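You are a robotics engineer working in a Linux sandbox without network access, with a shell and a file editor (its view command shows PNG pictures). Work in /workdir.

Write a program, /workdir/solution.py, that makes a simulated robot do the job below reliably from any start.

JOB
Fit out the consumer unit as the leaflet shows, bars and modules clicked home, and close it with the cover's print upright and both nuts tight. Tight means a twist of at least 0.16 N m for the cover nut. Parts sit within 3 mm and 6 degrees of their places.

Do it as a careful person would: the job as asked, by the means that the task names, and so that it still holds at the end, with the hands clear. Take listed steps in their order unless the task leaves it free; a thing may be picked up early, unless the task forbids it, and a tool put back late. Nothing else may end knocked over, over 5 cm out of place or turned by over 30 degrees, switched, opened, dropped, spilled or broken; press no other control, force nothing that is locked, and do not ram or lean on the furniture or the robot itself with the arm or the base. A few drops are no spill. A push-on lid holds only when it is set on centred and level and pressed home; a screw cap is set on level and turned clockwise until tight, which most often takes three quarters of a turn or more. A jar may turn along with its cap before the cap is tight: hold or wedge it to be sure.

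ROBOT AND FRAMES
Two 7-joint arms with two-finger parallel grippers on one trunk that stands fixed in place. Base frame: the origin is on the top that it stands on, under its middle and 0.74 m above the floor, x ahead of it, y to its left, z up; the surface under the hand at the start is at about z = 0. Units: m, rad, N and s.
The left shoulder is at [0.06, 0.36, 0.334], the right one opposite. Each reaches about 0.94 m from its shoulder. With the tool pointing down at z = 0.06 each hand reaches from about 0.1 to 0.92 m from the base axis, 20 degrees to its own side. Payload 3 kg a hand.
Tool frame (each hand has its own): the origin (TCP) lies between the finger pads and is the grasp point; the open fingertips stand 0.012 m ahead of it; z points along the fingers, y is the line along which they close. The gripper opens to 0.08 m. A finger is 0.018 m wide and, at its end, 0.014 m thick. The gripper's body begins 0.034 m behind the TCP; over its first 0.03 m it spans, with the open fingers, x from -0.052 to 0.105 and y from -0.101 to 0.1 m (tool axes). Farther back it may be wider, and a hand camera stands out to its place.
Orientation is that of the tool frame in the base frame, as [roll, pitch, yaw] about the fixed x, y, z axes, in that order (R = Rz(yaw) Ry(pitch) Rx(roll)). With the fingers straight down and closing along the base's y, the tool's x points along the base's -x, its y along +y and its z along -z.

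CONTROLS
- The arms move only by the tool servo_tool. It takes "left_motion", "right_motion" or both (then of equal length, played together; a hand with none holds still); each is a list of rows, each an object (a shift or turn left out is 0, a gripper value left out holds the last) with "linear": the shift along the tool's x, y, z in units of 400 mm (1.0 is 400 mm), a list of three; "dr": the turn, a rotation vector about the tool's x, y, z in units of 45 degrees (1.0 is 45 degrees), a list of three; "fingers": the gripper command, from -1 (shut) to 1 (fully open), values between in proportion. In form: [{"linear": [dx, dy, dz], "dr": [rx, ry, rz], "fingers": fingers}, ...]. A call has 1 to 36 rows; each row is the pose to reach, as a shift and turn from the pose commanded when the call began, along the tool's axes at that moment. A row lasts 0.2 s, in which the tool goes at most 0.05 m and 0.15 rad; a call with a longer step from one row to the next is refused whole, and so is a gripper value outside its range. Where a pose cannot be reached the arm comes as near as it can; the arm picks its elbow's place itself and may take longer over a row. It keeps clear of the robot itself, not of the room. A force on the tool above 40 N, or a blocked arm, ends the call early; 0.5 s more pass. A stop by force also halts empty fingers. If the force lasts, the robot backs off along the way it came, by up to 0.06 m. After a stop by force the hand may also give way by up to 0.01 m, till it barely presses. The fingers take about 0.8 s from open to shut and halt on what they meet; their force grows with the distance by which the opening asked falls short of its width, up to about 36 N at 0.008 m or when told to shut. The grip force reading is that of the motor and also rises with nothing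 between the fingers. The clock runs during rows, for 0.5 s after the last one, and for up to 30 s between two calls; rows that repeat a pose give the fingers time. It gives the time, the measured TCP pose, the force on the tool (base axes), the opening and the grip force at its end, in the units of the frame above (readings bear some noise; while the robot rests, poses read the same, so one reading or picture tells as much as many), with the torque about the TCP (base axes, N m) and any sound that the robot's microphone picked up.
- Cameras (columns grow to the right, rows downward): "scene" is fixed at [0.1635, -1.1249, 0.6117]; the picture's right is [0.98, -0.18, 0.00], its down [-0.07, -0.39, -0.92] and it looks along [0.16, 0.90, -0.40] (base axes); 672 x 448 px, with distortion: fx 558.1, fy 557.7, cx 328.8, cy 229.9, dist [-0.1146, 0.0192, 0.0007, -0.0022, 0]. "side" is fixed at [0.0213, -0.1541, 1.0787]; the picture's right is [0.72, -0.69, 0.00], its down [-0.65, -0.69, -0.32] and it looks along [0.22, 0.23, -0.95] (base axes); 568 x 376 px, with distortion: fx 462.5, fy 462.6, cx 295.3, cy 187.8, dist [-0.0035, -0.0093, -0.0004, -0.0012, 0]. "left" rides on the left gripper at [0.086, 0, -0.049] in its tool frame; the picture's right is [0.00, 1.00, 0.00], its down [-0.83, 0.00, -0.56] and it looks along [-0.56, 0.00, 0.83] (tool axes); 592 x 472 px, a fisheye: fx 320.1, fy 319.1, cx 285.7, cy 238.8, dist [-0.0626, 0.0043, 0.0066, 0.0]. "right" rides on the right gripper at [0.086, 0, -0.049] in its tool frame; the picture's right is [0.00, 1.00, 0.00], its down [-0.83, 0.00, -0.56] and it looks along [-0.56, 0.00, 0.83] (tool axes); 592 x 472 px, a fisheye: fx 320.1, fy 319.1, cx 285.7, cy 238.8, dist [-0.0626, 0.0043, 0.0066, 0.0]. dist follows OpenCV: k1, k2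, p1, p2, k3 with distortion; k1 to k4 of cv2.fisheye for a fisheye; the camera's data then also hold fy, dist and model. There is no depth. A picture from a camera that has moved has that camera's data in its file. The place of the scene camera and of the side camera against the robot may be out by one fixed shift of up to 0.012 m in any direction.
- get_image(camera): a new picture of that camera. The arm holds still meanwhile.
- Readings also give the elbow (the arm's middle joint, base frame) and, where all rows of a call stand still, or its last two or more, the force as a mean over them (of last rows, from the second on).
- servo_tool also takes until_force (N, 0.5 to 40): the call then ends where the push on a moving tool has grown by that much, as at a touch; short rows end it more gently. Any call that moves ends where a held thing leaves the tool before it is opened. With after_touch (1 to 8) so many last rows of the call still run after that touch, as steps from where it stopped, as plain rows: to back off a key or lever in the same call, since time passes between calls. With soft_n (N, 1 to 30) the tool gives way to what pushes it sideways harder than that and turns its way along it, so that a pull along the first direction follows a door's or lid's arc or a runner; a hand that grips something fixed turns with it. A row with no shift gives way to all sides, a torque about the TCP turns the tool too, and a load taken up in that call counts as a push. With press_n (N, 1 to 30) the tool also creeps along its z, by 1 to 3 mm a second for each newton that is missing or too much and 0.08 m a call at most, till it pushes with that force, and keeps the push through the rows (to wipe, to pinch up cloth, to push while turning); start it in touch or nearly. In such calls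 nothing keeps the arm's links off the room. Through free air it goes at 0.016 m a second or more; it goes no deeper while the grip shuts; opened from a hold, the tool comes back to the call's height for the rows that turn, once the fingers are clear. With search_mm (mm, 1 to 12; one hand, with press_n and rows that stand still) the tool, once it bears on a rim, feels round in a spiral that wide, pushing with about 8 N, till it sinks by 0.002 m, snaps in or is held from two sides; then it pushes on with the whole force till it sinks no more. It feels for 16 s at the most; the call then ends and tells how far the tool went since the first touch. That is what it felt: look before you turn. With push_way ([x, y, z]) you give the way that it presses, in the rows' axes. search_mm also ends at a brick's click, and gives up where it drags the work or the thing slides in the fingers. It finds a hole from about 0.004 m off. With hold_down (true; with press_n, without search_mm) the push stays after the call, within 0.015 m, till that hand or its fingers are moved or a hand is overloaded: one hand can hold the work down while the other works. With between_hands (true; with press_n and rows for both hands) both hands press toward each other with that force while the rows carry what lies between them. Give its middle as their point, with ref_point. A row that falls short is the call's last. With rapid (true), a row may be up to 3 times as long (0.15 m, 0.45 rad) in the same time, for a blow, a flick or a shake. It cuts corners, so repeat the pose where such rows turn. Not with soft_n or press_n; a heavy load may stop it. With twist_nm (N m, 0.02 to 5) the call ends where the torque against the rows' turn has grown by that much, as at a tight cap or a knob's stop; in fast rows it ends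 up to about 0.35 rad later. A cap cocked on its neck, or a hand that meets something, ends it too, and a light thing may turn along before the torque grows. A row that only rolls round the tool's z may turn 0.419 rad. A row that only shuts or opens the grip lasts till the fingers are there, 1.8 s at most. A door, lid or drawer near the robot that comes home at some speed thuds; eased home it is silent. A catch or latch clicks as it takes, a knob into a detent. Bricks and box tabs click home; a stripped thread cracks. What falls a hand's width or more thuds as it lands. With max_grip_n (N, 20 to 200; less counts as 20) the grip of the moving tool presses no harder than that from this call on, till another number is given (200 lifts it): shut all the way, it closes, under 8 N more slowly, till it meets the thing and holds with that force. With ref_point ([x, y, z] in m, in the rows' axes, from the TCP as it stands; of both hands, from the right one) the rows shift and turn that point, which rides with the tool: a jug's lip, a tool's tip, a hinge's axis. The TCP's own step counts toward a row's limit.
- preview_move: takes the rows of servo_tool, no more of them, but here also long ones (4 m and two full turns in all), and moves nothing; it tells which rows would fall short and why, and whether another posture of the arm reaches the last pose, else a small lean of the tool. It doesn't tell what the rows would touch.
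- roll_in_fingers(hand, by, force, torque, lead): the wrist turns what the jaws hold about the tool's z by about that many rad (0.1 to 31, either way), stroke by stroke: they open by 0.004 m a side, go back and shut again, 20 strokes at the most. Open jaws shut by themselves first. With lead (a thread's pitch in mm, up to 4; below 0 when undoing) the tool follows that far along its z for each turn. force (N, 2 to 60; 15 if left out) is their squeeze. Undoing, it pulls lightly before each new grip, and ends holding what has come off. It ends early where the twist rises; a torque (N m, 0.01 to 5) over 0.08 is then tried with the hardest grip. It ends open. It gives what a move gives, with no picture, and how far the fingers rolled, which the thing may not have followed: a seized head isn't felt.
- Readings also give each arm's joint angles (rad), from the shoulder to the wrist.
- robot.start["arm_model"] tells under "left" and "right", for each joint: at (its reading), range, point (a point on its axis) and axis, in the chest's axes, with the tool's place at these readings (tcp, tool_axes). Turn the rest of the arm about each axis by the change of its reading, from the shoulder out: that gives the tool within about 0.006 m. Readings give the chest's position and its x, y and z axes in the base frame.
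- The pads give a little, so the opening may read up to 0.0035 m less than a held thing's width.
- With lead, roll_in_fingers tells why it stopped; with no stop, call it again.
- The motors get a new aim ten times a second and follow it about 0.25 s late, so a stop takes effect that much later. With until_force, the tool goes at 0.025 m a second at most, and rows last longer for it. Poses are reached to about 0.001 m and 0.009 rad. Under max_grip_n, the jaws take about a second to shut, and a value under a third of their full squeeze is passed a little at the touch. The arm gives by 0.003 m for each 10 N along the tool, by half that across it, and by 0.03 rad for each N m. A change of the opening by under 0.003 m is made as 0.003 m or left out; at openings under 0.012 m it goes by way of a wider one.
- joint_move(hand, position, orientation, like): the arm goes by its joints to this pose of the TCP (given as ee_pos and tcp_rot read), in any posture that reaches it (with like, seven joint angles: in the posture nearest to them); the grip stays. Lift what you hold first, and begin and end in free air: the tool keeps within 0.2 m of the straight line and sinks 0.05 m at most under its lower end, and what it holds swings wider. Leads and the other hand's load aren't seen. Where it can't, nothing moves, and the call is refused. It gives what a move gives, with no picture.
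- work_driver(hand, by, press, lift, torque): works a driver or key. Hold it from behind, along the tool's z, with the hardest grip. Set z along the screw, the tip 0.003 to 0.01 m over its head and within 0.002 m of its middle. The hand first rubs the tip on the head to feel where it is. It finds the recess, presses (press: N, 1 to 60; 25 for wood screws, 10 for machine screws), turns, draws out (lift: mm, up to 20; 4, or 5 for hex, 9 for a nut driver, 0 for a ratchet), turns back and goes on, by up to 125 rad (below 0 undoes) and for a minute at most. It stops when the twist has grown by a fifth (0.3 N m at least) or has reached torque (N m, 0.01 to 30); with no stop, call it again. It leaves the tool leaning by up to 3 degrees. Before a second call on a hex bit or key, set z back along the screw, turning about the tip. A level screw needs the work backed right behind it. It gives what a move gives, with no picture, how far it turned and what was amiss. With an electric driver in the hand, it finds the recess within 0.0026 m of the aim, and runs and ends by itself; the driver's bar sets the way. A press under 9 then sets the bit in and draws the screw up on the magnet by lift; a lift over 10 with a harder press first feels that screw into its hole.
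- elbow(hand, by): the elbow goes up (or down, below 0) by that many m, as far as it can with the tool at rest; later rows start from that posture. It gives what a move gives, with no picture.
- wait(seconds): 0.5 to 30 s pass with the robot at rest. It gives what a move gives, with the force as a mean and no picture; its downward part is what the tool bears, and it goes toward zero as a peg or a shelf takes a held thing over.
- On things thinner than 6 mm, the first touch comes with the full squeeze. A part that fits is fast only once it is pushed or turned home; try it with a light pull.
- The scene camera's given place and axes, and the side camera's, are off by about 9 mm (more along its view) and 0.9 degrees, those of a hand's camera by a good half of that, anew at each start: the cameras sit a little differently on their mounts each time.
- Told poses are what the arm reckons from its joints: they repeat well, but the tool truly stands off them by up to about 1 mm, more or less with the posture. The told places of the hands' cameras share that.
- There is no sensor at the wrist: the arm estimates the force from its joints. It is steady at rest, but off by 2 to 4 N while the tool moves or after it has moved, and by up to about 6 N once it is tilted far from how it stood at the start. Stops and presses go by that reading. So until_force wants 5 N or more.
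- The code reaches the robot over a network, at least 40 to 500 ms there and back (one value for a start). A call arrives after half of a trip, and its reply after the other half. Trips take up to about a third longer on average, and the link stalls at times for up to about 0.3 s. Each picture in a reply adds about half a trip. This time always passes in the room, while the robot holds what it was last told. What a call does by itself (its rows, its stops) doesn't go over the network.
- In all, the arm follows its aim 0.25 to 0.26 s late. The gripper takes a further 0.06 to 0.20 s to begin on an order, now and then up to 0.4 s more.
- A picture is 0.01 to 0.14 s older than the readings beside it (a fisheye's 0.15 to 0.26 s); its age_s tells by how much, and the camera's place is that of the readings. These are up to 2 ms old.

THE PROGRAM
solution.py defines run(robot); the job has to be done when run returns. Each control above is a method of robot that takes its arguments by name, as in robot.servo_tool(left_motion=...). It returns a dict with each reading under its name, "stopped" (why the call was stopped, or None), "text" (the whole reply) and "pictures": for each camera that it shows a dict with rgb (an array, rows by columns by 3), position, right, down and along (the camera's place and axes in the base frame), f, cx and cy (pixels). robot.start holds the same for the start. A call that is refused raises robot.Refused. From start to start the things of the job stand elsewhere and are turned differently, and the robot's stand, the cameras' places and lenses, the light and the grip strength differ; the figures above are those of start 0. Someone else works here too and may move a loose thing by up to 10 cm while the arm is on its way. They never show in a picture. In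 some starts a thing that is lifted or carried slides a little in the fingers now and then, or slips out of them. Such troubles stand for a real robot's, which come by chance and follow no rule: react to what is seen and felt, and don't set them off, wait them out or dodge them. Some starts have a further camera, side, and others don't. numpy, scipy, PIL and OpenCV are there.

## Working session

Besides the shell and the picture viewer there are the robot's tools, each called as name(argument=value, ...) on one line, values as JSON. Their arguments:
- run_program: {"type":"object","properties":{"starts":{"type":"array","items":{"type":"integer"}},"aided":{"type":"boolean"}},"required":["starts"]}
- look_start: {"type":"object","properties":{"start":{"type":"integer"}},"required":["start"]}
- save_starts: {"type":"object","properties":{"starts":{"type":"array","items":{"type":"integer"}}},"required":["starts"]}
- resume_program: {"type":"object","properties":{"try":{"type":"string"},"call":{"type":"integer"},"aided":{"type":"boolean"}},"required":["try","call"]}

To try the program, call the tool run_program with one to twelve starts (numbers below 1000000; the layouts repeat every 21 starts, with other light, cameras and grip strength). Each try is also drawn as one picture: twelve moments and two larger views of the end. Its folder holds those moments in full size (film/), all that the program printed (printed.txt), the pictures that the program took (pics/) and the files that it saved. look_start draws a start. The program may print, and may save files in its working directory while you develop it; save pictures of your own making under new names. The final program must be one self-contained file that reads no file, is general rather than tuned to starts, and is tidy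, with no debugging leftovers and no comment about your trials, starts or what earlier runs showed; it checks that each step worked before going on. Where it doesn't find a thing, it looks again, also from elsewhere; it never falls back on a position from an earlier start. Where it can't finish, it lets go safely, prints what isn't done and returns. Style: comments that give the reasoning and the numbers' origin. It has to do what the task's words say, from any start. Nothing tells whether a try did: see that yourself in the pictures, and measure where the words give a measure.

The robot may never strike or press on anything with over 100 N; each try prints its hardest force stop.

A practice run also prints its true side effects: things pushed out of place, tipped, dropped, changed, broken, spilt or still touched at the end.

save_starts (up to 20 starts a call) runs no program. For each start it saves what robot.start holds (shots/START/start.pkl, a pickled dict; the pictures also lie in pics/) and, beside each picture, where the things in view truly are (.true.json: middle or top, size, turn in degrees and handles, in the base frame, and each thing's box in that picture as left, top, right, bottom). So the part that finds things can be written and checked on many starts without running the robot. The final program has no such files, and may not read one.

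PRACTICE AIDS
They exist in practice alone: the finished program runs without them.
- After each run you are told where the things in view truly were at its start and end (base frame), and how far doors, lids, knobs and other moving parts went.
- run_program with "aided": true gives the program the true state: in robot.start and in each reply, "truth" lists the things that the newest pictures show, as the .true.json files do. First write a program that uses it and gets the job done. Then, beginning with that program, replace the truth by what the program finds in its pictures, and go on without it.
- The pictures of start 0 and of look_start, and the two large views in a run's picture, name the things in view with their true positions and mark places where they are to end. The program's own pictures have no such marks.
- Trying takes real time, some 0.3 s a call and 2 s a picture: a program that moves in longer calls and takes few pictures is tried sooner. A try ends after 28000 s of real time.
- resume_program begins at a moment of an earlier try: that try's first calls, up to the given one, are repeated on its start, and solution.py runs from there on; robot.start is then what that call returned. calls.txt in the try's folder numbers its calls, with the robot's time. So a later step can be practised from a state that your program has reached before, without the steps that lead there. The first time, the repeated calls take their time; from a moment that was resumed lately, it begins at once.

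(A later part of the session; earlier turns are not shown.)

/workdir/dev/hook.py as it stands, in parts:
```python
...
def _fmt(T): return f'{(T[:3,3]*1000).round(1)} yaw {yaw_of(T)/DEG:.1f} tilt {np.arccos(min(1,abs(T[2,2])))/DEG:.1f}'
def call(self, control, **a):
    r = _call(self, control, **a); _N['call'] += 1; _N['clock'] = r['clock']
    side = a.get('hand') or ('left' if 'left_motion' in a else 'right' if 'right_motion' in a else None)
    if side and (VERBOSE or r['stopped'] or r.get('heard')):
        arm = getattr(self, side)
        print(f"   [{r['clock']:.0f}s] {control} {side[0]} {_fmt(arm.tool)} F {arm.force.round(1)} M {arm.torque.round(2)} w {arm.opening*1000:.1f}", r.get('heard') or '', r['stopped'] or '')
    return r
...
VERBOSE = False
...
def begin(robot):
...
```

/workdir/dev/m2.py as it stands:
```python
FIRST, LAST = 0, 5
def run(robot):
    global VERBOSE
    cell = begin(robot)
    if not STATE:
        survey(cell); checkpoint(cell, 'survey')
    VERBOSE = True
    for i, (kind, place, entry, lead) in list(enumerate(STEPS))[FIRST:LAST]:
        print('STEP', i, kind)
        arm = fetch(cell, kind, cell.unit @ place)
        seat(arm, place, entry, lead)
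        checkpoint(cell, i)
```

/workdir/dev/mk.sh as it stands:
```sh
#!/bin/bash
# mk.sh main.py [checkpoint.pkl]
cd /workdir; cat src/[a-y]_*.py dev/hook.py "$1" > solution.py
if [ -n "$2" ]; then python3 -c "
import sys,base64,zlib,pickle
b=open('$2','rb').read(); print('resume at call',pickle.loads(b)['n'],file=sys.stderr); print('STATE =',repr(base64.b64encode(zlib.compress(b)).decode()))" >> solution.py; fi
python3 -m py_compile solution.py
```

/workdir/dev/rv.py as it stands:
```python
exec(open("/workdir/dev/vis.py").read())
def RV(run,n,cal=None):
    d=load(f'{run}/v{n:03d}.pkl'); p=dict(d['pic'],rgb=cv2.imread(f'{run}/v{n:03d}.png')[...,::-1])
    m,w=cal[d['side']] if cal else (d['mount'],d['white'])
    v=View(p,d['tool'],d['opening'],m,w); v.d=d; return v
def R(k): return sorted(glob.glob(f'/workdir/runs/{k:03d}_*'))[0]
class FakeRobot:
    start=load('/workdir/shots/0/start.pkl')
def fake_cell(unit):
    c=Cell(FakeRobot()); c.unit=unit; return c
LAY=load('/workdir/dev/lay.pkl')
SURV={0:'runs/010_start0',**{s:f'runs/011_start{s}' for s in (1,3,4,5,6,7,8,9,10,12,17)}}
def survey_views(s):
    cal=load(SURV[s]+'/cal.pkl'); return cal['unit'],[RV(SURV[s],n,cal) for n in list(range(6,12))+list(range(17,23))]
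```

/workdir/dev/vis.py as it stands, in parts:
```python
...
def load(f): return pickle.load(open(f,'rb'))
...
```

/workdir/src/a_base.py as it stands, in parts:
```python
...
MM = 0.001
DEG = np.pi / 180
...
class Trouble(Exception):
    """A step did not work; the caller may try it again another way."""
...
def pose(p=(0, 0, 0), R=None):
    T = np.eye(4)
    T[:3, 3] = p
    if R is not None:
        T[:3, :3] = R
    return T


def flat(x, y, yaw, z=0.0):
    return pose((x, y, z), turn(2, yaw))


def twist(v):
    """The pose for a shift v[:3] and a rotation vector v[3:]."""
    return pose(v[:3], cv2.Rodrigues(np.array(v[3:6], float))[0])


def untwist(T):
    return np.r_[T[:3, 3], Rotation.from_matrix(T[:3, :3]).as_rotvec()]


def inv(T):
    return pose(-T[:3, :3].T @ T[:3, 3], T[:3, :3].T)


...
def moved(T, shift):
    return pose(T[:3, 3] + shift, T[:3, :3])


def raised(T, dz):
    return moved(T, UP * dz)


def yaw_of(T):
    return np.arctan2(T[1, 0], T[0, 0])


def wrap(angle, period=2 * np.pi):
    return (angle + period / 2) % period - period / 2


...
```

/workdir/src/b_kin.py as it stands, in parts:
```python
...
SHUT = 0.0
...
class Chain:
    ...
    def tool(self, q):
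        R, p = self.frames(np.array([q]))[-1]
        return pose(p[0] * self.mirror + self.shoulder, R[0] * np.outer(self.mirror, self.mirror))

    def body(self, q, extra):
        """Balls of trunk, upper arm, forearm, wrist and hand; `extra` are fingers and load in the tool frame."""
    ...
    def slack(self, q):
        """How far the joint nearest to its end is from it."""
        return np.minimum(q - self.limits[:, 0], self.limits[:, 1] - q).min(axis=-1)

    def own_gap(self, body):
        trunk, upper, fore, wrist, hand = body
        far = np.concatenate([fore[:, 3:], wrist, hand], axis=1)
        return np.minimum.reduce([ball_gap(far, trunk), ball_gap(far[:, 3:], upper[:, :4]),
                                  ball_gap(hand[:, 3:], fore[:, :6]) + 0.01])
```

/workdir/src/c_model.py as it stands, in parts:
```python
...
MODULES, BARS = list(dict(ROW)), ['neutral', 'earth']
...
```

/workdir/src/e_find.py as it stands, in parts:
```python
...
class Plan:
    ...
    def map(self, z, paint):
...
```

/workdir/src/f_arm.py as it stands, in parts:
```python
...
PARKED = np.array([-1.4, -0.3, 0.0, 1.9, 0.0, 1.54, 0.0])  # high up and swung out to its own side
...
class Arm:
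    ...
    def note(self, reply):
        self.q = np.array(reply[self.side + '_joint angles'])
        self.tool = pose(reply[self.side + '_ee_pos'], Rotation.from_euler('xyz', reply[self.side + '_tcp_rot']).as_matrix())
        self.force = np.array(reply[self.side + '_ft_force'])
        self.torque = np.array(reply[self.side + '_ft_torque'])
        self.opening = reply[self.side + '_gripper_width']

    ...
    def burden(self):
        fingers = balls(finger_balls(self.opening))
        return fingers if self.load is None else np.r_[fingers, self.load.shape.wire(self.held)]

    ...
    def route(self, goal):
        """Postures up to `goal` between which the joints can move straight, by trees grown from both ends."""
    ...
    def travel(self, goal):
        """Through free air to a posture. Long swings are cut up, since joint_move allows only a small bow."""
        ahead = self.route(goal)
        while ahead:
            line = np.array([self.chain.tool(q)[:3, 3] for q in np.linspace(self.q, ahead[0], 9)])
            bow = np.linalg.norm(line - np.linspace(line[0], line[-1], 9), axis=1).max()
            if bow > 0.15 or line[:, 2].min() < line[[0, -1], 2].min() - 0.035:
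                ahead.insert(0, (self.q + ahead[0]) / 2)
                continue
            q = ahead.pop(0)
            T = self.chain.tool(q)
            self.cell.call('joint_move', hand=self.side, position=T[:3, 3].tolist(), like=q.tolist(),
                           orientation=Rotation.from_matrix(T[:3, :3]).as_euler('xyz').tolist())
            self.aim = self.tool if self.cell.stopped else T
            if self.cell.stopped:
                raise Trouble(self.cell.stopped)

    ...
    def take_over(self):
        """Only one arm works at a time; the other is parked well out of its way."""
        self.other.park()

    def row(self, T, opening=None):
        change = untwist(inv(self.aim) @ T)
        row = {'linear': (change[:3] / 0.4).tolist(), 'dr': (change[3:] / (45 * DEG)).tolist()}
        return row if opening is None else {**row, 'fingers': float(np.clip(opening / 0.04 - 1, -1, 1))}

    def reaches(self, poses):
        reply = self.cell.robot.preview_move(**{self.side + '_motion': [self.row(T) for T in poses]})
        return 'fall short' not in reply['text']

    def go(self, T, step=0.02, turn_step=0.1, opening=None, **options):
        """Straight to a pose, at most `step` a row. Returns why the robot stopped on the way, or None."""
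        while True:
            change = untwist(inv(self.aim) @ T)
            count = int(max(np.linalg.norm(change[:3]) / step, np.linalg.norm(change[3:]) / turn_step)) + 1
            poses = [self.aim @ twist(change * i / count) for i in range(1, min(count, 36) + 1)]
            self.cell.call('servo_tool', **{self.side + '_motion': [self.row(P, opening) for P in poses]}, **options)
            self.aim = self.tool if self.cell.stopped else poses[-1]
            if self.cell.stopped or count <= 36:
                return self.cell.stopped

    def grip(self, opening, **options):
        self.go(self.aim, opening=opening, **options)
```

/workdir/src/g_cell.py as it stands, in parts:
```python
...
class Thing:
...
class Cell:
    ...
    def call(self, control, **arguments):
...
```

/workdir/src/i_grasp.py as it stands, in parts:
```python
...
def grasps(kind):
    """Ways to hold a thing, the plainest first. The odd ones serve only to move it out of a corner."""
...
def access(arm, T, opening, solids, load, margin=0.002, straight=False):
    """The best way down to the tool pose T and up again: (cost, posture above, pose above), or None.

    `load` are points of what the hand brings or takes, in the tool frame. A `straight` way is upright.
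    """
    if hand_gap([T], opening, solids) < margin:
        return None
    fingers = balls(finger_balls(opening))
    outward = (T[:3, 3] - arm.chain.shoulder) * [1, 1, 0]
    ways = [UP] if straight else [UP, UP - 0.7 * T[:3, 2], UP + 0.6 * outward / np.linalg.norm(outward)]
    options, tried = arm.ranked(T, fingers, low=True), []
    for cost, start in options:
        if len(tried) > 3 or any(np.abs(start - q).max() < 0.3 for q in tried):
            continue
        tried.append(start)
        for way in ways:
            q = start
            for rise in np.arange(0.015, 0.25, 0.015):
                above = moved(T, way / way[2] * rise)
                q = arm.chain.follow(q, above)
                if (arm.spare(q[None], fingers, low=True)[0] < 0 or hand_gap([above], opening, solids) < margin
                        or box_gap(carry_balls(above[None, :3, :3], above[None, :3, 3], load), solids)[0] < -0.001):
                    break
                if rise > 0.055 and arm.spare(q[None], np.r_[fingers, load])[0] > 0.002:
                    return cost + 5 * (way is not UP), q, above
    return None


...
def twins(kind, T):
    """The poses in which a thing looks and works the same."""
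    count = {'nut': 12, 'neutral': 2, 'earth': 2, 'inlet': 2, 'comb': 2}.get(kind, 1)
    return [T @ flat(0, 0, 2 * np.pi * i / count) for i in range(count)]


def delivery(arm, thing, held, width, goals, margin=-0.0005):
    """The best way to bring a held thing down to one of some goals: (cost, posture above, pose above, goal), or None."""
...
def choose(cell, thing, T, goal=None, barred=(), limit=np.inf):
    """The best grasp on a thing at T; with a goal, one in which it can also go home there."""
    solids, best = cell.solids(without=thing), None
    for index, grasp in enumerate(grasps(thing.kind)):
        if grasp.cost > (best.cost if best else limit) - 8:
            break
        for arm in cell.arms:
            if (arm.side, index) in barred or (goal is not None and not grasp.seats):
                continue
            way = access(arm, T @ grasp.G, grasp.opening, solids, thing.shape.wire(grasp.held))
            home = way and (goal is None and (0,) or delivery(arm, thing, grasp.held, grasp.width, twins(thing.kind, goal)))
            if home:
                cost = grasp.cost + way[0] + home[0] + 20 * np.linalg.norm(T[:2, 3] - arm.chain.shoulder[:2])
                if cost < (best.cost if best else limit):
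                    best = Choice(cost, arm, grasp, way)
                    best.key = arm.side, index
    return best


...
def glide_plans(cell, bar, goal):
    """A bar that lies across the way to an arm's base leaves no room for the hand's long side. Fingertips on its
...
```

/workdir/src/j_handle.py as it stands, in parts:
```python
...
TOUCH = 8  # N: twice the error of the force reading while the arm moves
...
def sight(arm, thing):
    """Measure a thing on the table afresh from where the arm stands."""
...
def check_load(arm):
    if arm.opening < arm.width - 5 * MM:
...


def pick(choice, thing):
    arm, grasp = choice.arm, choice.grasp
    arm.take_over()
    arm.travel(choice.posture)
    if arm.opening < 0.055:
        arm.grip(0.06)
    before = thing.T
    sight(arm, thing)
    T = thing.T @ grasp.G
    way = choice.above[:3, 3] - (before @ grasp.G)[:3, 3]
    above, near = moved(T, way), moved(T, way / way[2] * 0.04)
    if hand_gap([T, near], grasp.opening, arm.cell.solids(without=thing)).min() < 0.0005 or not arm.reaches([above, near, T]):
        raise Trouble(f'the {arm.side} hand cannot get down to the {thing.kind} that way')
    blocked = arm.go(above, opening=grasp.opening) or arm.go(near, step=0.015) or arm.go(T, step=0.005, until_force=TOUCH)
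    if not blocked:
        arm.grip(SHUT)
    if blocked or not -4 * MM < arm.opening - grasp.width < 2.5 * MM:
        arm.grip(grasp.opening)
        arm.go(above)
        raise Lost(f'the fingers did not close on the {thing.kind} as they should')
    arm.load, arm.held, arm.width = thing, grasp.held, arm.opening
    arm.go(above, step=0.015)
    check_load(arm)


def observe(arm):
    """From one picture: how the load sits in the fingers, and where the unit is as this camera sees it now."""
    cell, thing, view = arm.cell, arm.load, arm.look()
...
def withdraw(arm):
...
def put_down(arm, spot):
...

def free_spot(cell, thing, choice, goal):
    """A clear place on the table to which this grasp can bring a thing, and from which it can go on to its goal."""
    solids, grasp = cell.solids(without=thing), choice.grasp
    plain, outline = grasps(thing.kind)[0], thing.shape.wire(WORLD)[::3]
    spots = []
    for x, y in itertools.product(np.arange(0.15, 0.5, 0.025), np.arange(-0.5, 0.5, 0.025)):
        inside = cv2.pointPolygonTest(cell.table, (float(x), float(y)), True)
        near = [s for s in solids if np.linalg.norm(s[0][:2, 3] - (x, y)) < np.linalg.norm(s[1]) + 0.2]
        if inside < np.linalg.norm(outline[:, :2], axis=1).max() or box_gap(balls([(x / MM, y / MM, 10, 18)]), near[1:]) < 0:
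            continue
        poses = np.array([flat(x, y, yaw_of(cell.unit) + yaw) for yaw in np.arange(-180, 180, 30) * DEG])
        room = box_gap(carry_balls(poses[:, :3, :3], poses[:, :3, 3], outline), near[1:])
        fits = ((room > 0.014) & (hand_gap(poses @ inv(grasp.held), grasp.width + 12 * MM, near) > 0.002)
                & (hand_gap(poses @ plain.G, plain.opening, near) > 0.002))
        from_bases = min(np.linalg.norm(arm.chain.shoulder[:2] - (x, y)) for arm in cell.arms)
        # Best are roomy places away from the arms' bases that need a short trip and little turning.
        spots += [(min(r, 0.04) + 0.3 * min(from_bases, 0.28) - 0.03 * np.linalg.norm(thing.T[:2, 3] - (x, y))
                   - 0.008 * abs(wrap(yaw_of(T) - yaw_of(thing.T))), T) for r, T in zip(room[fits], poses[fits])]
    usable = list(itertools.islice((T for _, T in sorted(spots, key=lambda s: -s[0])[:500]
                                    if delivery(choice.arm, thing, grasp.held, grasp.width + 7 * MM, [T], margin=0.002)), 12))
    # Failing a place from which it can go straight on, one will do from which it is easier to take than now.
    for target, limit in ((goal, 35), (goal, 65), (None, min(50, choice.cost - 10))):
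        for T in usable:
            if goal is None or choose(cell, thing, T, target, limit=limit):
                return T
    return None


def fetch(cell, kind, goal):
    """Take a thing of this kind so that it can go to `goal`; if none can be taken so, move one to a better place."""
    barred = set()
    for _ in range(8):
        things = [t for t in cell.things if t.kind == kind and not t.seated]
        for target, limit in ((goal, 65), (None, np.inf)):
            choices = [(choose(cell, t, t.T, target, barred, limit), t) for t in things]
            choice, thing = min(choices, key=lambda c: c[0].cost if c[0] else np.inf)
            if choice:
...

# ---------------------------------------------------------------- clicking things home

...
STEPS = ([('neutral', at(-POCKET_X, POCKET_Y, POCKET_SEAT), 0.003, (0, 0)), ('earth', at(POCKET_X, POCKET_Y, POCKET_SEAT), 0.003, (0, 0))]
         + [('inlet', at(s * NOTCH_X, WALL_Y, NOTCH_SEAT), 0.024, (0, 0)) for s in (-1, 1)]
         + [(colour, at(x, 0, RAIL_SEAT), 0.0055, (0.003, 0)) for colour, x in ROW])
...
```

```bash
cd /workdir && python3 - <<'E'
s=open('src/f_arm.py').read()
a=s.index("    def go(self, T,"); b=s.index("    def grip(")
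s=s[:a]+'''    def play(self, poses, opening=None, **options):
        """One row for each pose. Returns why the robot stopped on the way, or None."""
        self.cell.call('servo_tool', **{self.side + '_motion': [self.row(T, opening) for T in poses]}, **options)
        self.aim = self.tool if self.cell.stopped else poses[-1]
        return self.cell.stopped

    def go(self, T, step=0.02, turn_step=0.1, opening=None, **options):
        """Straight to a pose, at most `step` a row."""
        change = untwist(inv(self.aim) @ T)
        count = int(max(np.linalg.norm(change[:3]) / step, np.linalg.norm(change[3:]) / turn_step)) + 1
        poses = [self.aim @ twist(change * i / count) for i in range(1, count + 1)]
        for first in range(0, count, 36):
            if self.play(poses[first:first + 36], opening, **options):
                break
        return self.cell.stopped

'''+s[b:]
open('src/f_arm.py','w').write(s)

s=open('src/j_handle.py').read()
a=s.index("def fetch(cell"); b=s.index("# ---------------------------------------------------------------- clicking")
s=s[:a]+'''def tow(cell, bar, goal):
    for arm, G, (_, posture, above), path in itertools.islice(glide_plans(cell, bar, goal), 0, 24, 3):
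        arm.take_over()
        arm.travel(posture)
        sight(arm, bar)
        tools, above = bar.T @ inv(path[0]) @ path @ G, bar.T @ inv(path[0]) @ above
        print('  tow', arm.side, _fmt(tools[0]), '->', _fmt(tools[-1]))
        if not arm.reaches([above, *tools]):
            continue
        way = (above - tools[0])[:3, 3] / (above - tools[0])[2, 3]
        arm.go(above, opening=SHUT)
        arm.go(moved(tools[0], 0.012 * way), step=0.015)
        arm.go(raised(tools[0], 0.004), step=0.004)
        arm.go(raised(tools[0], -0.004), step=0.001, until_force=TOUCH - 2)
        # One more millimetre adds about 4 N, so that the fingertips stay on through the arm's small errors.
        sink = arm.tool[2, 3] - tools[0][2, 3] - MM
        arm.play([raised(T, sink) for T in tools], until_force=25)
        bar.T = flat(*(arm.tool @ inv(G))[:2, 3], yaw_of(arm.tool @ inv(G)))
        withdraw(arm)
        return
    raise Trouble(f'no hand can get at the {bar.kind} bar')


def shift(cell, thing, goal, barred):
    """Stand a thing in a better place; if no hand can get at it, a neighbour that is in the way. False if neither works."""
    def without(other):
        cell.things.remove(other)
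        choice = choose(cell, thing, thing.T, barred=barred)
        cell.things.append(other)
        return choice

    near = [t for t in cell.things if not t.seated and t.kind in MODULES + ['inlet'] and t is not thing
            and np.linalg.norm(t.T[:2, 3] - thing.T[:2, 3]) < 0.15]
    for mover in itertools.chain([thing], filter(without, near)):
        choice = choose(cell, mover, mover.T, barred=barred)
        spot = choice and free_spot(cell, mover, choice, goal if mover is thing else None, thing)
        if spot is not None:
            print(f' shift {mover.kind} {choice.key[1:]} cost {choice.cost:.0f}', _fmt(mover.T @ choice.grasp.G), _fmt(spot))
            if pick(choice, mover):
                put_down(choice.arm, spot)
            else:
                barred.add(choice.key)
            return True
    return False


def fetch(cell, kind, goal):
    """Take a thing of this kind so that it can go to `goal`; if none can be taken so, move one to a better place."""
    barred = set()
    for _ in range(8):
        things = [t for t in cell.things if t.kind == kind and not t.seated]
        choice, thing = min(((choose(cell, t, t.T, goal, barred, 65), t) for t in things), key=lambda c: c[0].cost if c[0] else np.inf)
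        if choice:
            print(f' choice {choice.key[1:]} cost {choice.cost:.0f} q {choice.posture.round(2)}', _fmt(thing.T @ choice.grasp.G))
            if pick(choice, thing):
                return choice.arm
            barred.add(choice.key)
        elif kind in BARS:
            tow(cell, thing, goal)
        elif not any(shift(cell, t, goal, barred) for t in things):
            break
    raise Trouble(f'no hand can get at the {kind}')


'''+s[b:]
s=s.replace("""        raise Trouble(f'the {arm.side} hand cannot get down to the {thing.kind} that way')
""","""        return False
""")
s=s.replace("""    arm.go(above, step=0.015)
    check_load(arm)


def observe""","""    arm.go(above, step=0.015)
    check_load(arm)
    return True


def observe""")
s=s.replace('''def pick(choice, thing):
''','''def pick(choice, thing):
    """False if a close look shows that the hand cannot get down that way."""
''')
s=s.replace("def free_spot(cell, thing, choice, goal):","def free_spot(cell, thing, choice, goal, wanted):")
s=s.replace("""            continue
        poses = np.array([flat(x, y, yaw_of(cell.unit)""","""            continue
        if wanted is not thing and np.linalg.norm(wanted.T[:2, 3] - (x, y)) < 0.15:
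            continue
        poses = np.array([flat(x, y, yaw_of(cell.unit)""")
open('src/j_handle.py','w').write(s)
s=open('src/i_grasp.py').read()
s=s.replace("""            if (arm.side, index) in barred or""","""            key = thing.T[:2, 3].round(1).tobytes(), arm.side, index
            if key in barred or""").replace("best.key = arm.side, index","best.key = key")
s=s.replace("key = thing.T[:2, 3].round(1).tobytes(), arm.side, index","key = thing, arm.side, index")
open('src/i_grasp.py','w').write(s)
E
dev/mk.sh dev/m2.py runs/012_start0/ck_survey.pkl
```

```text
resume at call 72
```

resume_program(try="012_start0", call=72, aided=true)

```text
start 0: the program crashed; ended at 235 s after 56 calls; force stops 0; side effects: cu earth bar is still touched; picture: runs/015_start0/film.png
truly, at the start (base frame, m): cable inlet middle [0.166, 0.137, 0.012], turned -92.0 degrees; cable inlet middle [0.208, 0.014, 0.012], turned -101.0 degrees; comb busbar middle [0.485, -0.17, 0.015], turned -90.0 degrees; consumer unit cover middle [0.396, 0.43, 0.028], turned -83.0 degrees; neutral bar middle [0.164, 0.264, 0.011], turned -122.0 degrees; earth bar middle [0.252, 0.406, 0.011], turned -110.0 degrees; red main switch middle [0.376, -0.231, 0.037], turned -92.0 degrees; yellow trip switch middle [0.394, -0.103, 0.037], turned -107.0 degrees; purple marked breaker middle [0.251, -0.254, 0.037], turned -94.0 degrees; blue marked breaker middle [0.224, -0.096, 0.037], turned -100.0 degrees; blue marked breaker middle [0.137, -0.246, 0.037], turned -113.0 degrees; black marked breaker middle [0.259, -0.199, 0.037], turned -97.0 degrees; green marked breaker middle [0.25, -0.321, 0.037], turned -65.0 degrees; green marked breaker middle [0.282, -0.149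, 0.037], turned -80.0 degrees; stair timer module middle [0.393, -0.168, 0.035], turned -98.0 degrees; blank module middle [0.402, -0.306, 0.033], turned -99.0 degrees
truly, at the end (base frame, m): cable inlet middle [0.166, 0.137, 0.012], turned -92.0 degrees; cable inlet middle [0.208, 0.014, 0.012], turned -101.0 degrees; comb busbar middle [0.485, -0.17, 0.015], turned -90.0 degrees; consumer unit cover middle [0.396, 0.43, 0.028], turned -83.0 degrees; neutral bar middle [0.422, 0.16, 0.036], turned -90.0 degrees; earth bar middle [0.304, 0.419, 0.102], turned -110.0 degrees; red main switch middle [0.376, -0.231, 0.037], turned -92.0 degrees; yellow trip switch middle [0.394, -0.103, 0.037], turned -107.0 degrees; purple marked breaker middle [0.251, -0.254, 0.037], turned -94.0 degrees; blue marked breaker middle [0.224, -0.096, 0.037], turned -100.0 degrees; blue marked breaker middle [0.137, -0.246, 0.037], turned -113.0 degrees; black marked breaker middle [0.259, -0.199, 0.037], turned -97.0 degrees; green marked breaker middle [0.25, -0.321, 0.037], turned -65.0 degrees; green marked breaker middle [0.282, -0.149, 0.037], turned -80.0 degrees; stair timer module middle [0.393, -0.168, 0.035], turned -98.0 degrees; blank module middle [0.402, -0.306, 0.033], turned -99.0 degrees
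7 -2.3] M [-0.18  0.25 -0.06] w 80.0  
   view 28 left
   sight earth 0.72 [ 0.7  0.3 -0.   0.   0.  -2.5]
   [226s] servo_tool l [302.7 418.4 106.7] yaw 70.1 tilt 0.2 F [ 2.2  1.  -2.1] M [-0.22  0.26 -0.08] w 27.6  
   [227s] servo_tool l [274.  411.1  56.1] yaw 70.0 tilt 0.2 F [1.6 0.6 0.9] M [-0.14  0.3  -0.03] w 27.6  
   [230s] servo_tool l [251.5 405.5  16.4] yaw 70.1 tilt 0.2 F [ 1.4  0.3 -1.3] M [-0.13  0.22 -0.22] w 27.6  
   [232s] servo_tool l [251.5 405.4  16.5] yaw 70.1 tilt 0.2 F [ 1.9  0.1 -1.2] M [-0.1   0.24 -0.22] w 13.3  
   [234s] servo_tool l [303.  418.4 107.4] yaw 70.1 tilt 0.2 F [ 1.9 -0.5 -1.9] M [-0.06  0.18 -0.01] w 13.3  
Traceback (most recent call last):
  File "solution.py", line 799, in call
    reply = getattr(self.robot, control)(**arguments)
  File "solution.py", line 1439, in g
    return f(**a)
Refused: it found no way there; nothing moved

During handling of the above exception, another exception occurred:

Traceback (most recent call last):
  File "solution.py", line 1467, in run
    seat(arm, place, entry, lead)
    ~~~~^^^^^^^^^^^^^^^^^^^^^^^^^
  File "solution.py", line 1368, in seat
    place = inv(cell.unit) @ carry(arm, twins(thing.kind, cell.unit @ place))
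                             ~~~~~^^^^^^^^^^^^^^^^^^^^^^^^^^^^^^^^^^^^^^^^^^^
  File "solution.py", line 1224, in carry
    arm.travel(way[1])
    ~~~~~~~~~~^^^^^^^^
  File "solution.py", line 733, in travel
    self.cell.call('joint_move', hand=self.side, position=T[:3, 3].tolist(), like=q.tolist(),
    ~~~~~~~~~~~~~~^^^^^^^^^^^^^^^^^^^^^^^^^^^^^^^^^^^^^^^^^^^^^^^^^^^^^^^^^^^^^^^^^^^^^^^^^^^
  File "solution.py", line 1414, in call
    r = _call(self, control, **a); _N['call'] += 1; _N['clock'] = r['clock']
  File "solution.py", line 801, in call
    raise Trouble(f'{control} was refused: {refusal}')
<run_path>.Trouble: joint_move was refused: it found no way there; nothing moved
```

```bash
cd /workdir && sed -n 1,42p runs/015_start0/printed.txt | cut -c1-170
```

```text
STEP 0 neutral
   [139s] joint_move r [ 481.4 -233.   165.5] yaw -128.0 tilt 14.0 F [-2.5 -3.1  0.4] M [ 0.26 -0.28 -0.2 ] w 80.0  
   [140s] joint_move r [246.2 216.8 153.4] yaw -47.2 tilt 25.7 F [ 0.3 -3.8  2.4] M [ 0.39 -0.06 -0.01] w 80.0  
   [142s] joint_move r [145.7 241.  127.6] yaw -31.9 tilt 29.9 F [ 0.5 -2.9  1.1] M [ 0.35 -0.08 -0.08] w 80.0  
   view 23 right
   sight neutral 0.72 [ 1.   1.5 -0.3 -0.3 -0.3 -1.7]
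  tow right [147.2 238.9  36.6] yaw -32.0 tilt 30.0 -> [116.9 153.6  36.6] yaw -17.0 tilt 30.0
   [146s] servo_tool r [146.7 239.1 126.7] yaw -32.0 tilt 30.0 F [ 0.9 -2.5  1.2] M [ 0.14  0.08 -0.08] w 0.0  
   [148s] servo_tool r [146.1 238.8  48.5] yaw -31.9 tilt 30.0 F [-0.4 -3.3  1.1] M [ 0.32 -0.21  0.1 ] w 0.0  
   [149s] servo_tool r [146.6 238.9  40.4] yaw -32.0 tilt 30.0 F [-0.7 -3.4  1.1] M [ 0.28 -0.18  0.07] w 0.0  
   [152s] servo_tool r [147.1 239.2  36.6] yaw -32.0 tilt 29.9 F [-0.8 -2.9  0.5] M [ 0.28 -0.16 -0.03] w 0.0  stopped in row 9 (right hand): the force on the tool change
   [157s] servo_tool r [116.6 153.4  36.5] yaw -16.8 tilt 30.1 F [-0.5  0.2  3.6] M [0.19 0.04 0.16] w 0.0  
   [159s] servo_tool r [116.8 152.6 125.8] yaw -17.0 tilt 30.0 F [-1.2 -1.3 -0.4] M [ 0.27 -0.05 -0.23] w 0.0  
 choice ('right', 0) cost 33 q [ 0.55  0.58  0.88  2.19 -0.72  0.69  0.66] [127.  181.7  16.5] yaw -106.8 tilt 0.0
   [164s] joint_move r [126.1 181.9 107.3] yaw -106.8 tilt 0.1 F [-0.5 -2.5  0.8] M [ 0.37 -0.11  0.11] w 0.0  
   [166s] servo_tool r [126.2 181.9 107.1] yaw -106.8 tilt 0.1 F [-0.5 -2.6  0.9] M [ 0.4  -0.09  0.13] w 59.5  
   view 24 right
   sight neutral 0.96 [ -0.5   0.1   0.1   0.1  -0.1 -15.2]
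   [170s] servo_tool r [126.2 181.8 107. ] yaw -107.6 tilt 0.1 F [-0.3 -2.5  1.3] M [ 0.37 -0.13  0.1 ] w 27.6  
   [172s] servo_tool r [127.  182.2  57. ] yaw -107.6 tilt 0.2 F [-1.3 -1.1  1.5] M [ 0.05 -0.15  0.17] w 27.6  
   [174s] servo_tool r [127.1 182.6  17. ] yaw -107.6 tilt 0.1 F [-0.8 -1.8  2.3] M [0.24 0.04 0.29] w 27.6  
   [176s] servo_tool r [126.9 182.6  17.1] yaw -107.6 tilt 0.1 F [-0.9 -1.8  2.2] M [0.26 0.03 0.27] w 13.3  
   [178s] servo_tool r [127.1 182.5 107.1] yaw -107.6 tilt 0.2 F [-1.1 -1.1 -1.2] M [0.23 0.04 0.03] w 13.3  
   [180s] joint_move r [245.4 230.5 139.1] yaw -94.8 tilt 11.4 F [-0.9 -2.1 -0.1] M [-0.06 -0.06  0.08] w 13.3  
   [182s] joint_move r [369.6 218.8 159.3] yaw -88.8 tilt 8.3 F [-2.  -1.2 -0.2] M [ 0.   -0.01  0.12] w 13.3  
   [183s] joint_move r [421.8 158.7 147.3] yaw -90.2 tilt 0.2 F [-0.2  0.1 -0.5] M [-0.05 -0.05  0.05] w 13.3  
   view 25 right
   held neutral 0.89 [-0.3  0.2  0.1  3.1  3.8  0.3]
   unit 0.99 [ 0.3 -0.1  0.4 -1.  -2.8  0.1]
   [187s] servo_tool r [421.9 158.2  65.1] yaw -90.2 tilt 0.4 F [-1.1 -1.8  1.8] M [ 0.23 -0.15  0.14] w 13.3  
   [189s] servo_tool r [421.8 158.2  50.3] yaw -90.2 tilt 0.3 F [-0.2 -1.6  1.4] M [ 0.16 -0.04  0.23] w 13.3  
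   view 26 right
   held neutral 0.83 [ 1.   0.1 -0.3  2.8 -4.6 -1.2]
   unit 1.00 [-0.1 -0.4  0.4 -2.5 -2.   0.3]
   [193s] servo_tool r [421.7 159.4  46.7] yaw -90.2 tilt 0.4 F [-0.5 -1.3  1.1] M [0.11 0.03 0.24] w 13.3  
   [194s] servo_tool r [422.2 159.8  42.7] yaw -90.2 tilt 0.2 F [ 0.4 -3.1  5.3] M [0.09 0.07 0.32] w 13.3  
   touch [-0.3  0.2  1.3  4.8  2.8 -1.1]
   [195s] servo_tool r [422.4 159.8  42.7] yaw -90.2 tilt 0.2 F [-1.  -3.5  5.8] M [0.1  0.08 0.32] w 13.3  
   [196s] servo_tool r [422.5 159.8  42.7] yaw -90.2 tilt 0.2 F [-0.7 -5.1  9.7] M [0.09 0.1  0.31] w 13.3  
   [198s] servo_tool r [422.5 159.8  42.6] yaw -90.1 tilt 0.2 F [-2.  -7.2 14.1] M [0.08 0.1  0.37] w 13.3  
   [199s] servo_tool r [422.5 159.   41.7] yaw -90.1 tilt 0.3 F [-3.8 -9.6 17.4] M [0.   0.08 0.33] w 13.3 snap 
   pressed True [ 0.5  0.5  0.3  2.8  2.8 -0.1]
```

```bash
cd /workdir && sed -n 43,56p runs/015_start0/printed.txt | cut -c1-170; cat > dev/t27.py <<'E'
exec(open("dev/rv.py").read())
v=RV(R(15),28); c=fake_cell(v.d['unit']); c.things=[Thing(k,T) for k,T,s in v.d['things']]
th=[t for t in c.things if t.kind=='earth'][0]; g=grasps('earth')[0]; a=c.left; c.right.q=PARKED; a.q=v.d['q']; a.opening=0.0133
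g=[g for g in grasps('earth')[:2] if abs(wrap(yaw_of(th.T@g.G)-70*DEG))<0.1][0]
a.load,a.held=th,g.held
w=delivery(a,th,g.held,0.0133,twins('earth',c.unit@STEPS[1][1]),margin=-0.002)
print(a.q,w[1],w[2][:3,3]); r=a.route(w[1]); 
p=a.q
for q in r:
    print('leg',q.round(2))
    for x in np.linspace(p,q,6):
        b=a.chain.body(x[None],a.burden()); print('   ',a.chain.tool(x)[:3,3],a.chain.own_gap(b),a.chain.slack(x).round(2))
    p=q
E
python3 dev/t27.py
```

```text
   [200s] servo_tool r [422.4 159.   41.7] yaw -90.1 tilt 0.3 F [-0.3 -1.1  1.8] M [0.11 0.   0.32] w 13.3  
   [201s] servo_tool r [422.5 159.   41.6] yaw -90.1 tilt 0.3 F [-0.5 -1.   1.1] M [ 0.22 -0.01  0.26] w 19.2  
   [203s] servo_tool r [421.9 159.  131.6] yaw -90.1 tilt 0.3 F [-0.6 -0.8 -0.6] M [ 0.11 -0.03  0.15] w 19.2  
   view 27 right
   after 0.99 0.93 [-0.1  0.2  0.1  1.5 -5.3 -1.5]
== checkpoint 0 after call 114 clock 205 cpu 12
STEP 1 earth
 choice ('left', 1) cost 41 q [ 0.88  0.28 -1.31  2.71 -2.48 -0.45  0.19] [250.8 406.5  16.6] yaw 70.1 tilt 0.0
   [210s] joint_move r [ 622.6 -173.2  253.4] yaw -141.3 tilt 7.0 F [-0.2 -2.   0.3] M [0.21 0.03 0.11] w 19.2  
   [213s] joint_move r [ 531.4 -637.5  397.8] yaw 160.2 tilt 3.5 F [-0.8 -1.2  0.8] M [0.13 0.12 0.19] w 19.2  
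   [215s] joint_move r [ 138.3 -813.4  523.5] yaw 99.6 tilt 0.3 F [ 0.  -1.3  0.7] M [ 0.19 -0.05  0.02] w 19.2  
   [219s] joint_move l [392.6 837.9 301.6] yaw -178.6 tilt 46.0 F [ 0.8  0.2 -0.4] M [-0.1   0.16 -0.08] w 80.0  
   [222s] joint_move l [302.5 419.1 106.8] yaw 70.0 tilt 0.2 F [ 2.2  0.7 -2.3] M [-0.18  0.25 -0.06] w 80.0  
   view 28 left
[ 0.902  0.286 -1.337  2.714 -2.459 -0.449  0.168] [ 0.7262  0.1319  0.      2.454  -0.      0.5557 -0.846 ] [0.422  0.0386 0.1465]
leg [ 0.97  0.13 -1.1   2.62 -1.83 -0.13 -0.11]
    [0.3027 0.4193 0.1067] [0.0819] 0.13
    [0.3417 0.4011 0.106 ] [0.0807] 0.19
    [0.3788 0.382  0.1095] [0.079] 0.25
    [0.4135 0.3624 0.1166] [0.0791] 0.32
    [0.4453 0.3425 0.1268] [0.0811] 0.38
    [0.4737 0.3226 0.1398] [0.0843] 0.41
leg [ 0.73  0.13  0.    2.45 -0.    0.56 -0.85]
    [0.4737 0.3226 0.1398] [0.0843] 0.41
    [0.5148 0.2709 0.1491] [0.1053] 0.45
    [0.5311 0.2184 0.1547] [0.1435] 0.48
    [0.5213 0.1632 0.1545] [0.1461] 0.52
    [0.4848 0.1034 0.15  ] [0.1438] 0.55
    [0.422  0.0386 0.1465] [0.1411] 0.58
```

```bash
cd /workdir && python3 - <<'E'
s=open('src/f_arm.py').read()
old=s[s.index("            self.cell.call('joint_move'"):s.index("            if self.cell.stopped:\n                raise Trouble(self.cell.stopped)")]
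s=s.replace(old,'''            try:
                self.cell.call('joint_move', hand=self.side, position=T[:3, 3].tolist(), like=q.tolist(),
                               orientation=Rotation.from_matrix(T[:3, :3]).as_euler('xyz').tolist())
                self.aim = self.tool if self.cell.stopped else T
            except Trouble:  # rows can take the tool the same way, though the elbow may end elsewhere
                self.play([self.chain.tool(p) for p in np.linspace(self.q, q, int(np.abs(q - self.q).sum() / 0.05) + 2)])
''')
a=s.index("    def play("); b=s.index("    def grip(")
s=s[:a]+'''    def play(self, poses, opening=None, **options):
        """One row for each pose, in calls of 36. Returns why the robot stopped on the way, or None."""
        for first in range(0, len(poses), 36):
            part = poses[first:first + 36]
            self.cell.call('servo_tool', **{self.side + '_motion': [self.row(T, opening) for T in part]}, **options)
            self.aim = self.tool if self.cell.stopped else part[-1]
            if self.cell.stopped:
                break
        return self.cell.stopped

    def go(self, T, step=0.02, turn_step=0.1, **options):
        """Straight to a pose, at most `step` a row."""
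        change = untwist(inv(self.aim) @ T)
        count = int(max(np.linalg.norm(change[:3]) / step, np.linalg.norm(change[3:]) / turn_step)) + 1
        return self.play([self.aim @ twist(change * i / count) for i in range(1, count + 1)], **options)

'''+s[b:]
open('src/f_arm.py','w').write(s)
s=open('dev/hook.py').read()
s=s.replace("if side and (VERBOSE or r['stopped'] or r.get('heard')):","if side and ((VERBOSE and (control != 'joint_move' or VERBOSE > 1) and (VERBOSE > 1 or abs(getattr(self, side).force).max() > 5)) or r['stopped'] or r.get('heard')):")
s=s.replace("r['stopped'] or '')","(r['stopped'] or '')[:75].replace('stopped in ',''))")
open('dev/hook.py','w').write(s)
E
sed -i 's/^FIRST, LAST = .*/FIRST, LAST = 1, 15/' dev/m2.py; dev/mk.sh dev/m2.py runs/015_start0/ck_0.pkl
```

```text
resume at call 114
```

resume_program(try="015_start0", call=114, aided=true)

```text
start 0: the program crashed; ended at 327 s after 45 calls; force stops 3, the hardest at 49 N; side effects: none; picture: runs/016_start0/film.png
truly, at the start (base frame, m): cable inlet middle [0.166, 0.137, 0.012], turned -92.0 degrees; cable inlet middle [0.208, 0.014, 0.012], turned -101.0 degrees; comb busbar middle [0.485, -0.17, 0.015], turned -90.0 degrees; consumer unit cover middle [0.396, 0.43, 0.028], turned -83.0 degrees; neutral bar middle [0.164, 0.264, 0.011], turned -122.0 degrees; earth bar middle [0.252, 0.406, 0.011], turned -110.0 degrees; red main switch middle [0.376, -0.231, 0.037], turned -92.0 degrees; yellow trip switch middle [0.394, -0.103, 0.037], turned -107.0 degrees; purple marked breaker middle [0.251, -0.254, 0.037], turned -94.0 degrees; blue marked breaker middle [0.224, -0.096, 0.037], turned -100.0 degrees; blue marked breaker middle [0.137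, -0.246, 0.037], turned -113.0 degrees; black marked breaker middle [0.259, -0.199, 0.037], turned -97.0 degrees; green marked breaker middle [0.25, -0.321, 0.037], turned -65.0 degrees; green marked breaker middle [0.282, -0.149, 0.037], turned -80.0 degrees; stair timer module middle [0.393, -0.168, 0.035], turned -98.0 degrees; blank module middle [0.402, -0.306, 0.033], turned -99.0 degrees
truly, at the end (base frame, m): cable inlet middle [0.166, 0.137, 0.012], turned -92.0 degrees; cable inlet middle [0.208, 0.014, 0.012], turned -101.0 degrees; comb busbar middle [0.485, -0.17, 0.015], turned -90.0 degrees; consumer unit cover middle [0.396, 0.43, 0.028], turned -83.0 degrees; neutral bar middle [0.422, 0.16, 0.036], turned -90.0 degrees; earth bar middle [0.504, 0.041, 0.007], turned -86.0 degrees; red main switch middle [0.376, -0.231, 0.037], turned -92.0 degrees; yellow trip switch middle [0.394, -0.103, 0.037], turned -107.0 degrees; purple marked breaker middle [0.251, -0.254, 0.037], turned -94.0 degrees; blue marked breaker middle [0.224, -0.096, 0.037], turned -100.0 degrees; blue marked breaker middle [0.137, -0.246, 0.037], turned -113.0 degrees; black marked breaker middle [0.259, -0.199, 0.037], turned -97.0 degrees; green marked breaker middle [0.25, -0.321, 0.037], turned -65.0 degrees; green marked breaker middle [0.282, -0.149, 0.037], turned -80.0 degrees; stair timer module middle [0.393, -0.168, 0.035], turned -98.0 degrees; blank module middle [0.402, -0.306, 0.033], turned -99.0 degrees
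s] servo_tool l [556.   50.6  79.6] yaw 95.5 tilt 21.7 F [ 1.   0.1 -0.2] M [-0.17  0.13  0.1 ] w 13.3  row 6 (left hand): the force on the tool passed its limit at 40 
   [294s] servo_tool l [556.   50.9  79.2] yaw 95.5 tilt 21.7 F [ 0.6  0.3 -0.5] M [-0.2   0.05  0.  ] w 13.3  row 2 (left hand): the force on the tool changed by as much as w
   view 30 left
   held earth 0.86 [ 0.1  0.1 -0.3 -1.6  2.2 -0. ]
   unit 0.97 [-0.1 -0.2  0.1  0.2 -0.1 -0.1]
   [304s] servo_tool l [469.9  44.6  56.9] yaw 91.8 tilt 8.9 F [18.5 -1.1  0.6] M [-0.2   0.16 -0.05] w 13.3  
   [305s] servo_tool l [470.   43.6  57.4] yaw 91.6 tilt 9.2 F [ 4.9 -0.7 -0.3] M [-0.16  0.31 -0.05] w 13.3  row 5 (left hand): the force on the tool passed its limit at 44 
   [307s] servo_tool l [470.   43.6  57.4] yaw 91.7 tilt 9.1 F [ 3.4  0.8 -0.7] M [-0.24  0.3  -0.08] w 13.3  row 4 (left hand): the force on the tool changed by as much as w
   touch [ -4.5  51.3  16.  159.9 -27.4  32.6]
   pressed False [ -4.5  52.7   6.5 159.  -28.3  33.7]
   [316s] servo_tool l [474.1  44.   48.3] yaw 91.6 tilt 9.3 F [ 7.7 -0.9  0.9] M [-0.01  0.11 -0.05] w 18.3  
   view 31 left
   after 0.74 0.41 [-0.4 -0.2  0.5 18.1 -2.7  0.2]
== checkpoint 1 after call 157 clock 318 cpu 4
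STEP 2 inlet
 choice ('right', 1) cost 20 q [ 1.19  0.04  0.    2.72  0.    0.38 -3.34] [207.9  14.6  24. ] yaw 79.7 tilt 0.0
   [326s] joint_move l [780.9 408.4 414.1] yaw 162.1 tilt 61.3 F [1.1 1.4 1.6] M [-0.36  0.42  0.15] w 21.7  stopped (left hand): the force on the tool passed its limit at 49 N (the re
Traceback (most recent call last):
  File "solution.py", line 1469, in run
    arm = fetch(cell, kind, cell.unit @ place)
  File "solution.py", line 1346, in fetch
    if pick(choice, thing):
       ~~~~^^^^^^^^^^^^^^^
  File "solution.py", line 1180, in pick
    arm.take_over()
    ~~~~~~~~~~~~~^^
  File "solution.py", line 754, in take_over
    self.other.park()
    ~~~~~~~~~~~~~~~^^
  File "solution.py", line 750, in park
    self.travel(PARKED)
    ~~~~~~~~~~~^^^^^^^^
  File "solution.py", line 740, in travel
    raise Trouble(self.cell.stopped)
<run_path>.Trouble: stopped (left hand): the force on the tool passed its limit at 49 N (the readings are from after the stop); the commanded pose is now the measured one
```

```bash
cd /workdir && sed -n 1,16p runs/016_start0/printed.txt | cut -c1-190; sed -n '112,140p' runs/016_start0/calls.txt | tr '\n' ';'; python3 -c "
import cv2,numpy as np,pickle
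cv2.imwrite('view/a.png',np.hstack([cv2.imread(f'runs/016_start0/v0{n}.png') for n in (29,30,31)]))
for n in (28,29,30,31): d=pickle.load(open(f'runs/016_start0/v0{n}.pkl','rb')); print(n,d['q'],d['tool'][:3,3])"
```

```text
STEP 1 earth
 choice ('left', 1) cost 41 q [ 0.88  0.28 -1.31  2.71 -2.48 -0.45  0.19] [250.8 406.5  16.6] yaw 70.1 tilt 0.0
   view 28 left
   sight earth 0.75 [ 0.8  0.3 -0.1  0.   0.  -2.4]
   view 29 left
   held earth 0.89 [-0.2  0.3  0.3 -1.4 -1.2  0.7]
   unit 0.81 [-1.  -0.8 -1.   0.4  1.1  1.3]
   [293s] servo_tool l [556.   50.6  79.6] yaw 95.5 tilt 21.7 F [ 1.   0.1 -0.2] M [-0.17  0.13  0.1 ] w 13.3  row 6 (left hand): the force on the tool passed its limit at 40 
   [294s] servo_tool l [556.   50.9  79.2] yaw 95.5 tilt 21.7 F [ 0.6  0.3 -0.5] M [-0.2   0.05  0.  ] w 13.3  row 2 (left hand): the force on the tool changed by as much as w
   view 30 left
   held earth 0.86 [ 0.1  0.1 -0.3 -1.6  2.2 -0. ]
   unit 0.97 [-0.1 -0.2  0.1  0.2 -0.1 -0.1]
   [304s] servo_tool l [469.9  44.6  56.9] yaw 91.8 tilt 8.9 F [18.5 -1.1  0.6] M [-0.2   0.16 -0.05] w 13.3  
   [305s] servo_tool l [470.   43.6  57.4] yaw 91.6 tilt 9.2 F [ 4.9 -0.7 -0.3] M [-0.16  0.31 -0.05] w 13.3  row 5 (left hand): the force on the tool passed its limit at 44 
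   [307s] servo_tool l [470.   43.6  57.4] yaw 91.7 tilt 9.1 F [ 3.4  0.8 -0.7] M [-0.24  0.3  -0.08] w 13.3  row 4 (left hand): the force on the tool changed by as much as w
   touch [ -4.5  51.3  16.  159.9 -27.4  32.6]
112 203.4 s servo_tool;113 204.7 s wait;114 205.0 s get_image;115 209.3 s joint_move;116 212.4 s joint_move;117 215.7 s joint_move;118 219.4 s joint_move;119 222.3 s joint_move;120 223.6 s wait;121 224.0 s get_image;122 224.7 s preview_move;123 226.2 s servo_tool;124 227.9 s servo_tool;125 230.8 s servo_tool;126 232.2 s servo_tool;127 234.8 s servo_tool;128 243.7 s servo_tool;129 251.8 s servo_tool;130 255.8 s servo_tool;131 264.1 s servo_tool;132 272.1 s servo_tool;133 280.2 s servo_tool;134 285.6 s servo_tool;135 287.9 s servo_tool;136 289.2 s wait;137 289.6 s get_image;138 292.6 s servo_tool;139 293.9 s servo_tool;140 295.3 s wait;28 [ 0.883  0.288 -1.316  2.707 -2.466 -0.452  0.178] [0.303  0.4198 0.1064]
29 [ 1.213  0.66  -0.73   1.747 -2.779 -0.578  2.065] [0.5266 0.0507 0.155 ]
30 [ 1.182  0.89  -0.813  1.684 -2.379 -0.545  1.744] [0.5559 0.0509 0.0793]
31 [ 0.946  0.705 -0.36   1.768 -2.848 -0.572  2.049] [0.4706 0.0445 0.0726]
```

View /workdir/view/a.png

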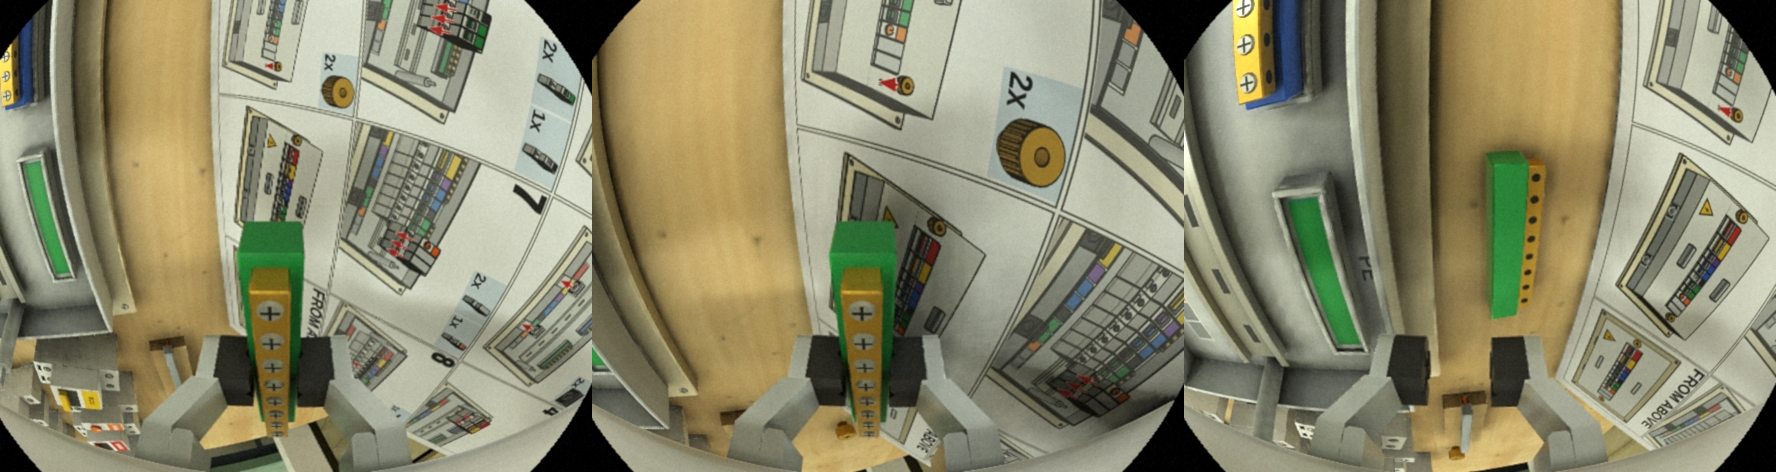

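```bash
cd /workdir && cat > dev/m3.py <<'E'
def run(robot):
    r0 = robot.start
    cell = begin(robot); a=cell.left; a.note(r0); a.aim=a.tool; cell.right.note(r0)
    def jm(q,tag,like=True):
        T=a.chain.tool(np.array(q))
        try:
            cell.call('joint_move', hand='left', position=T[:3,3].tolist(), orientation=Rotation.from_matrix(T[:3,:3]).as_euler('xyz').tolist(), **({'like':list(map(float,q))} if like else {}))
            a.aim=a.tool; print(tag,'ok',a.q,_fmt(a.tool)); return True
        except Trouble as t: print(tag,t)
    print(a.q)
    q0=a.q.copy()
    jm(q0,'same')
    jm(q0+[0.02,0,0,0,0,0,0],'q1')
    jm(q0+[0,0,0,0,0,0.1,0],'q6')
    jm(q0+[0,0,0,0,0.2,0.1,0],'q5')
    via=np.array([0.97,0.13,-1.1,2.62,-1.83,-0.13,-0.11]); goal=[0.7262,0.1319,0.,2.454,-0.,0.5557,-0.846]
    for h in range(4):
        if jm(goal,'goal') or jm(via,'via'): break
        a.go(raised(a.aim,0.03)); print('raised',a.q,_fmt(a.tool))
E
dev/mk.sh dev/m3.py runs/015_start0/ck_0.pkl
```

```text
resume at call 114
```

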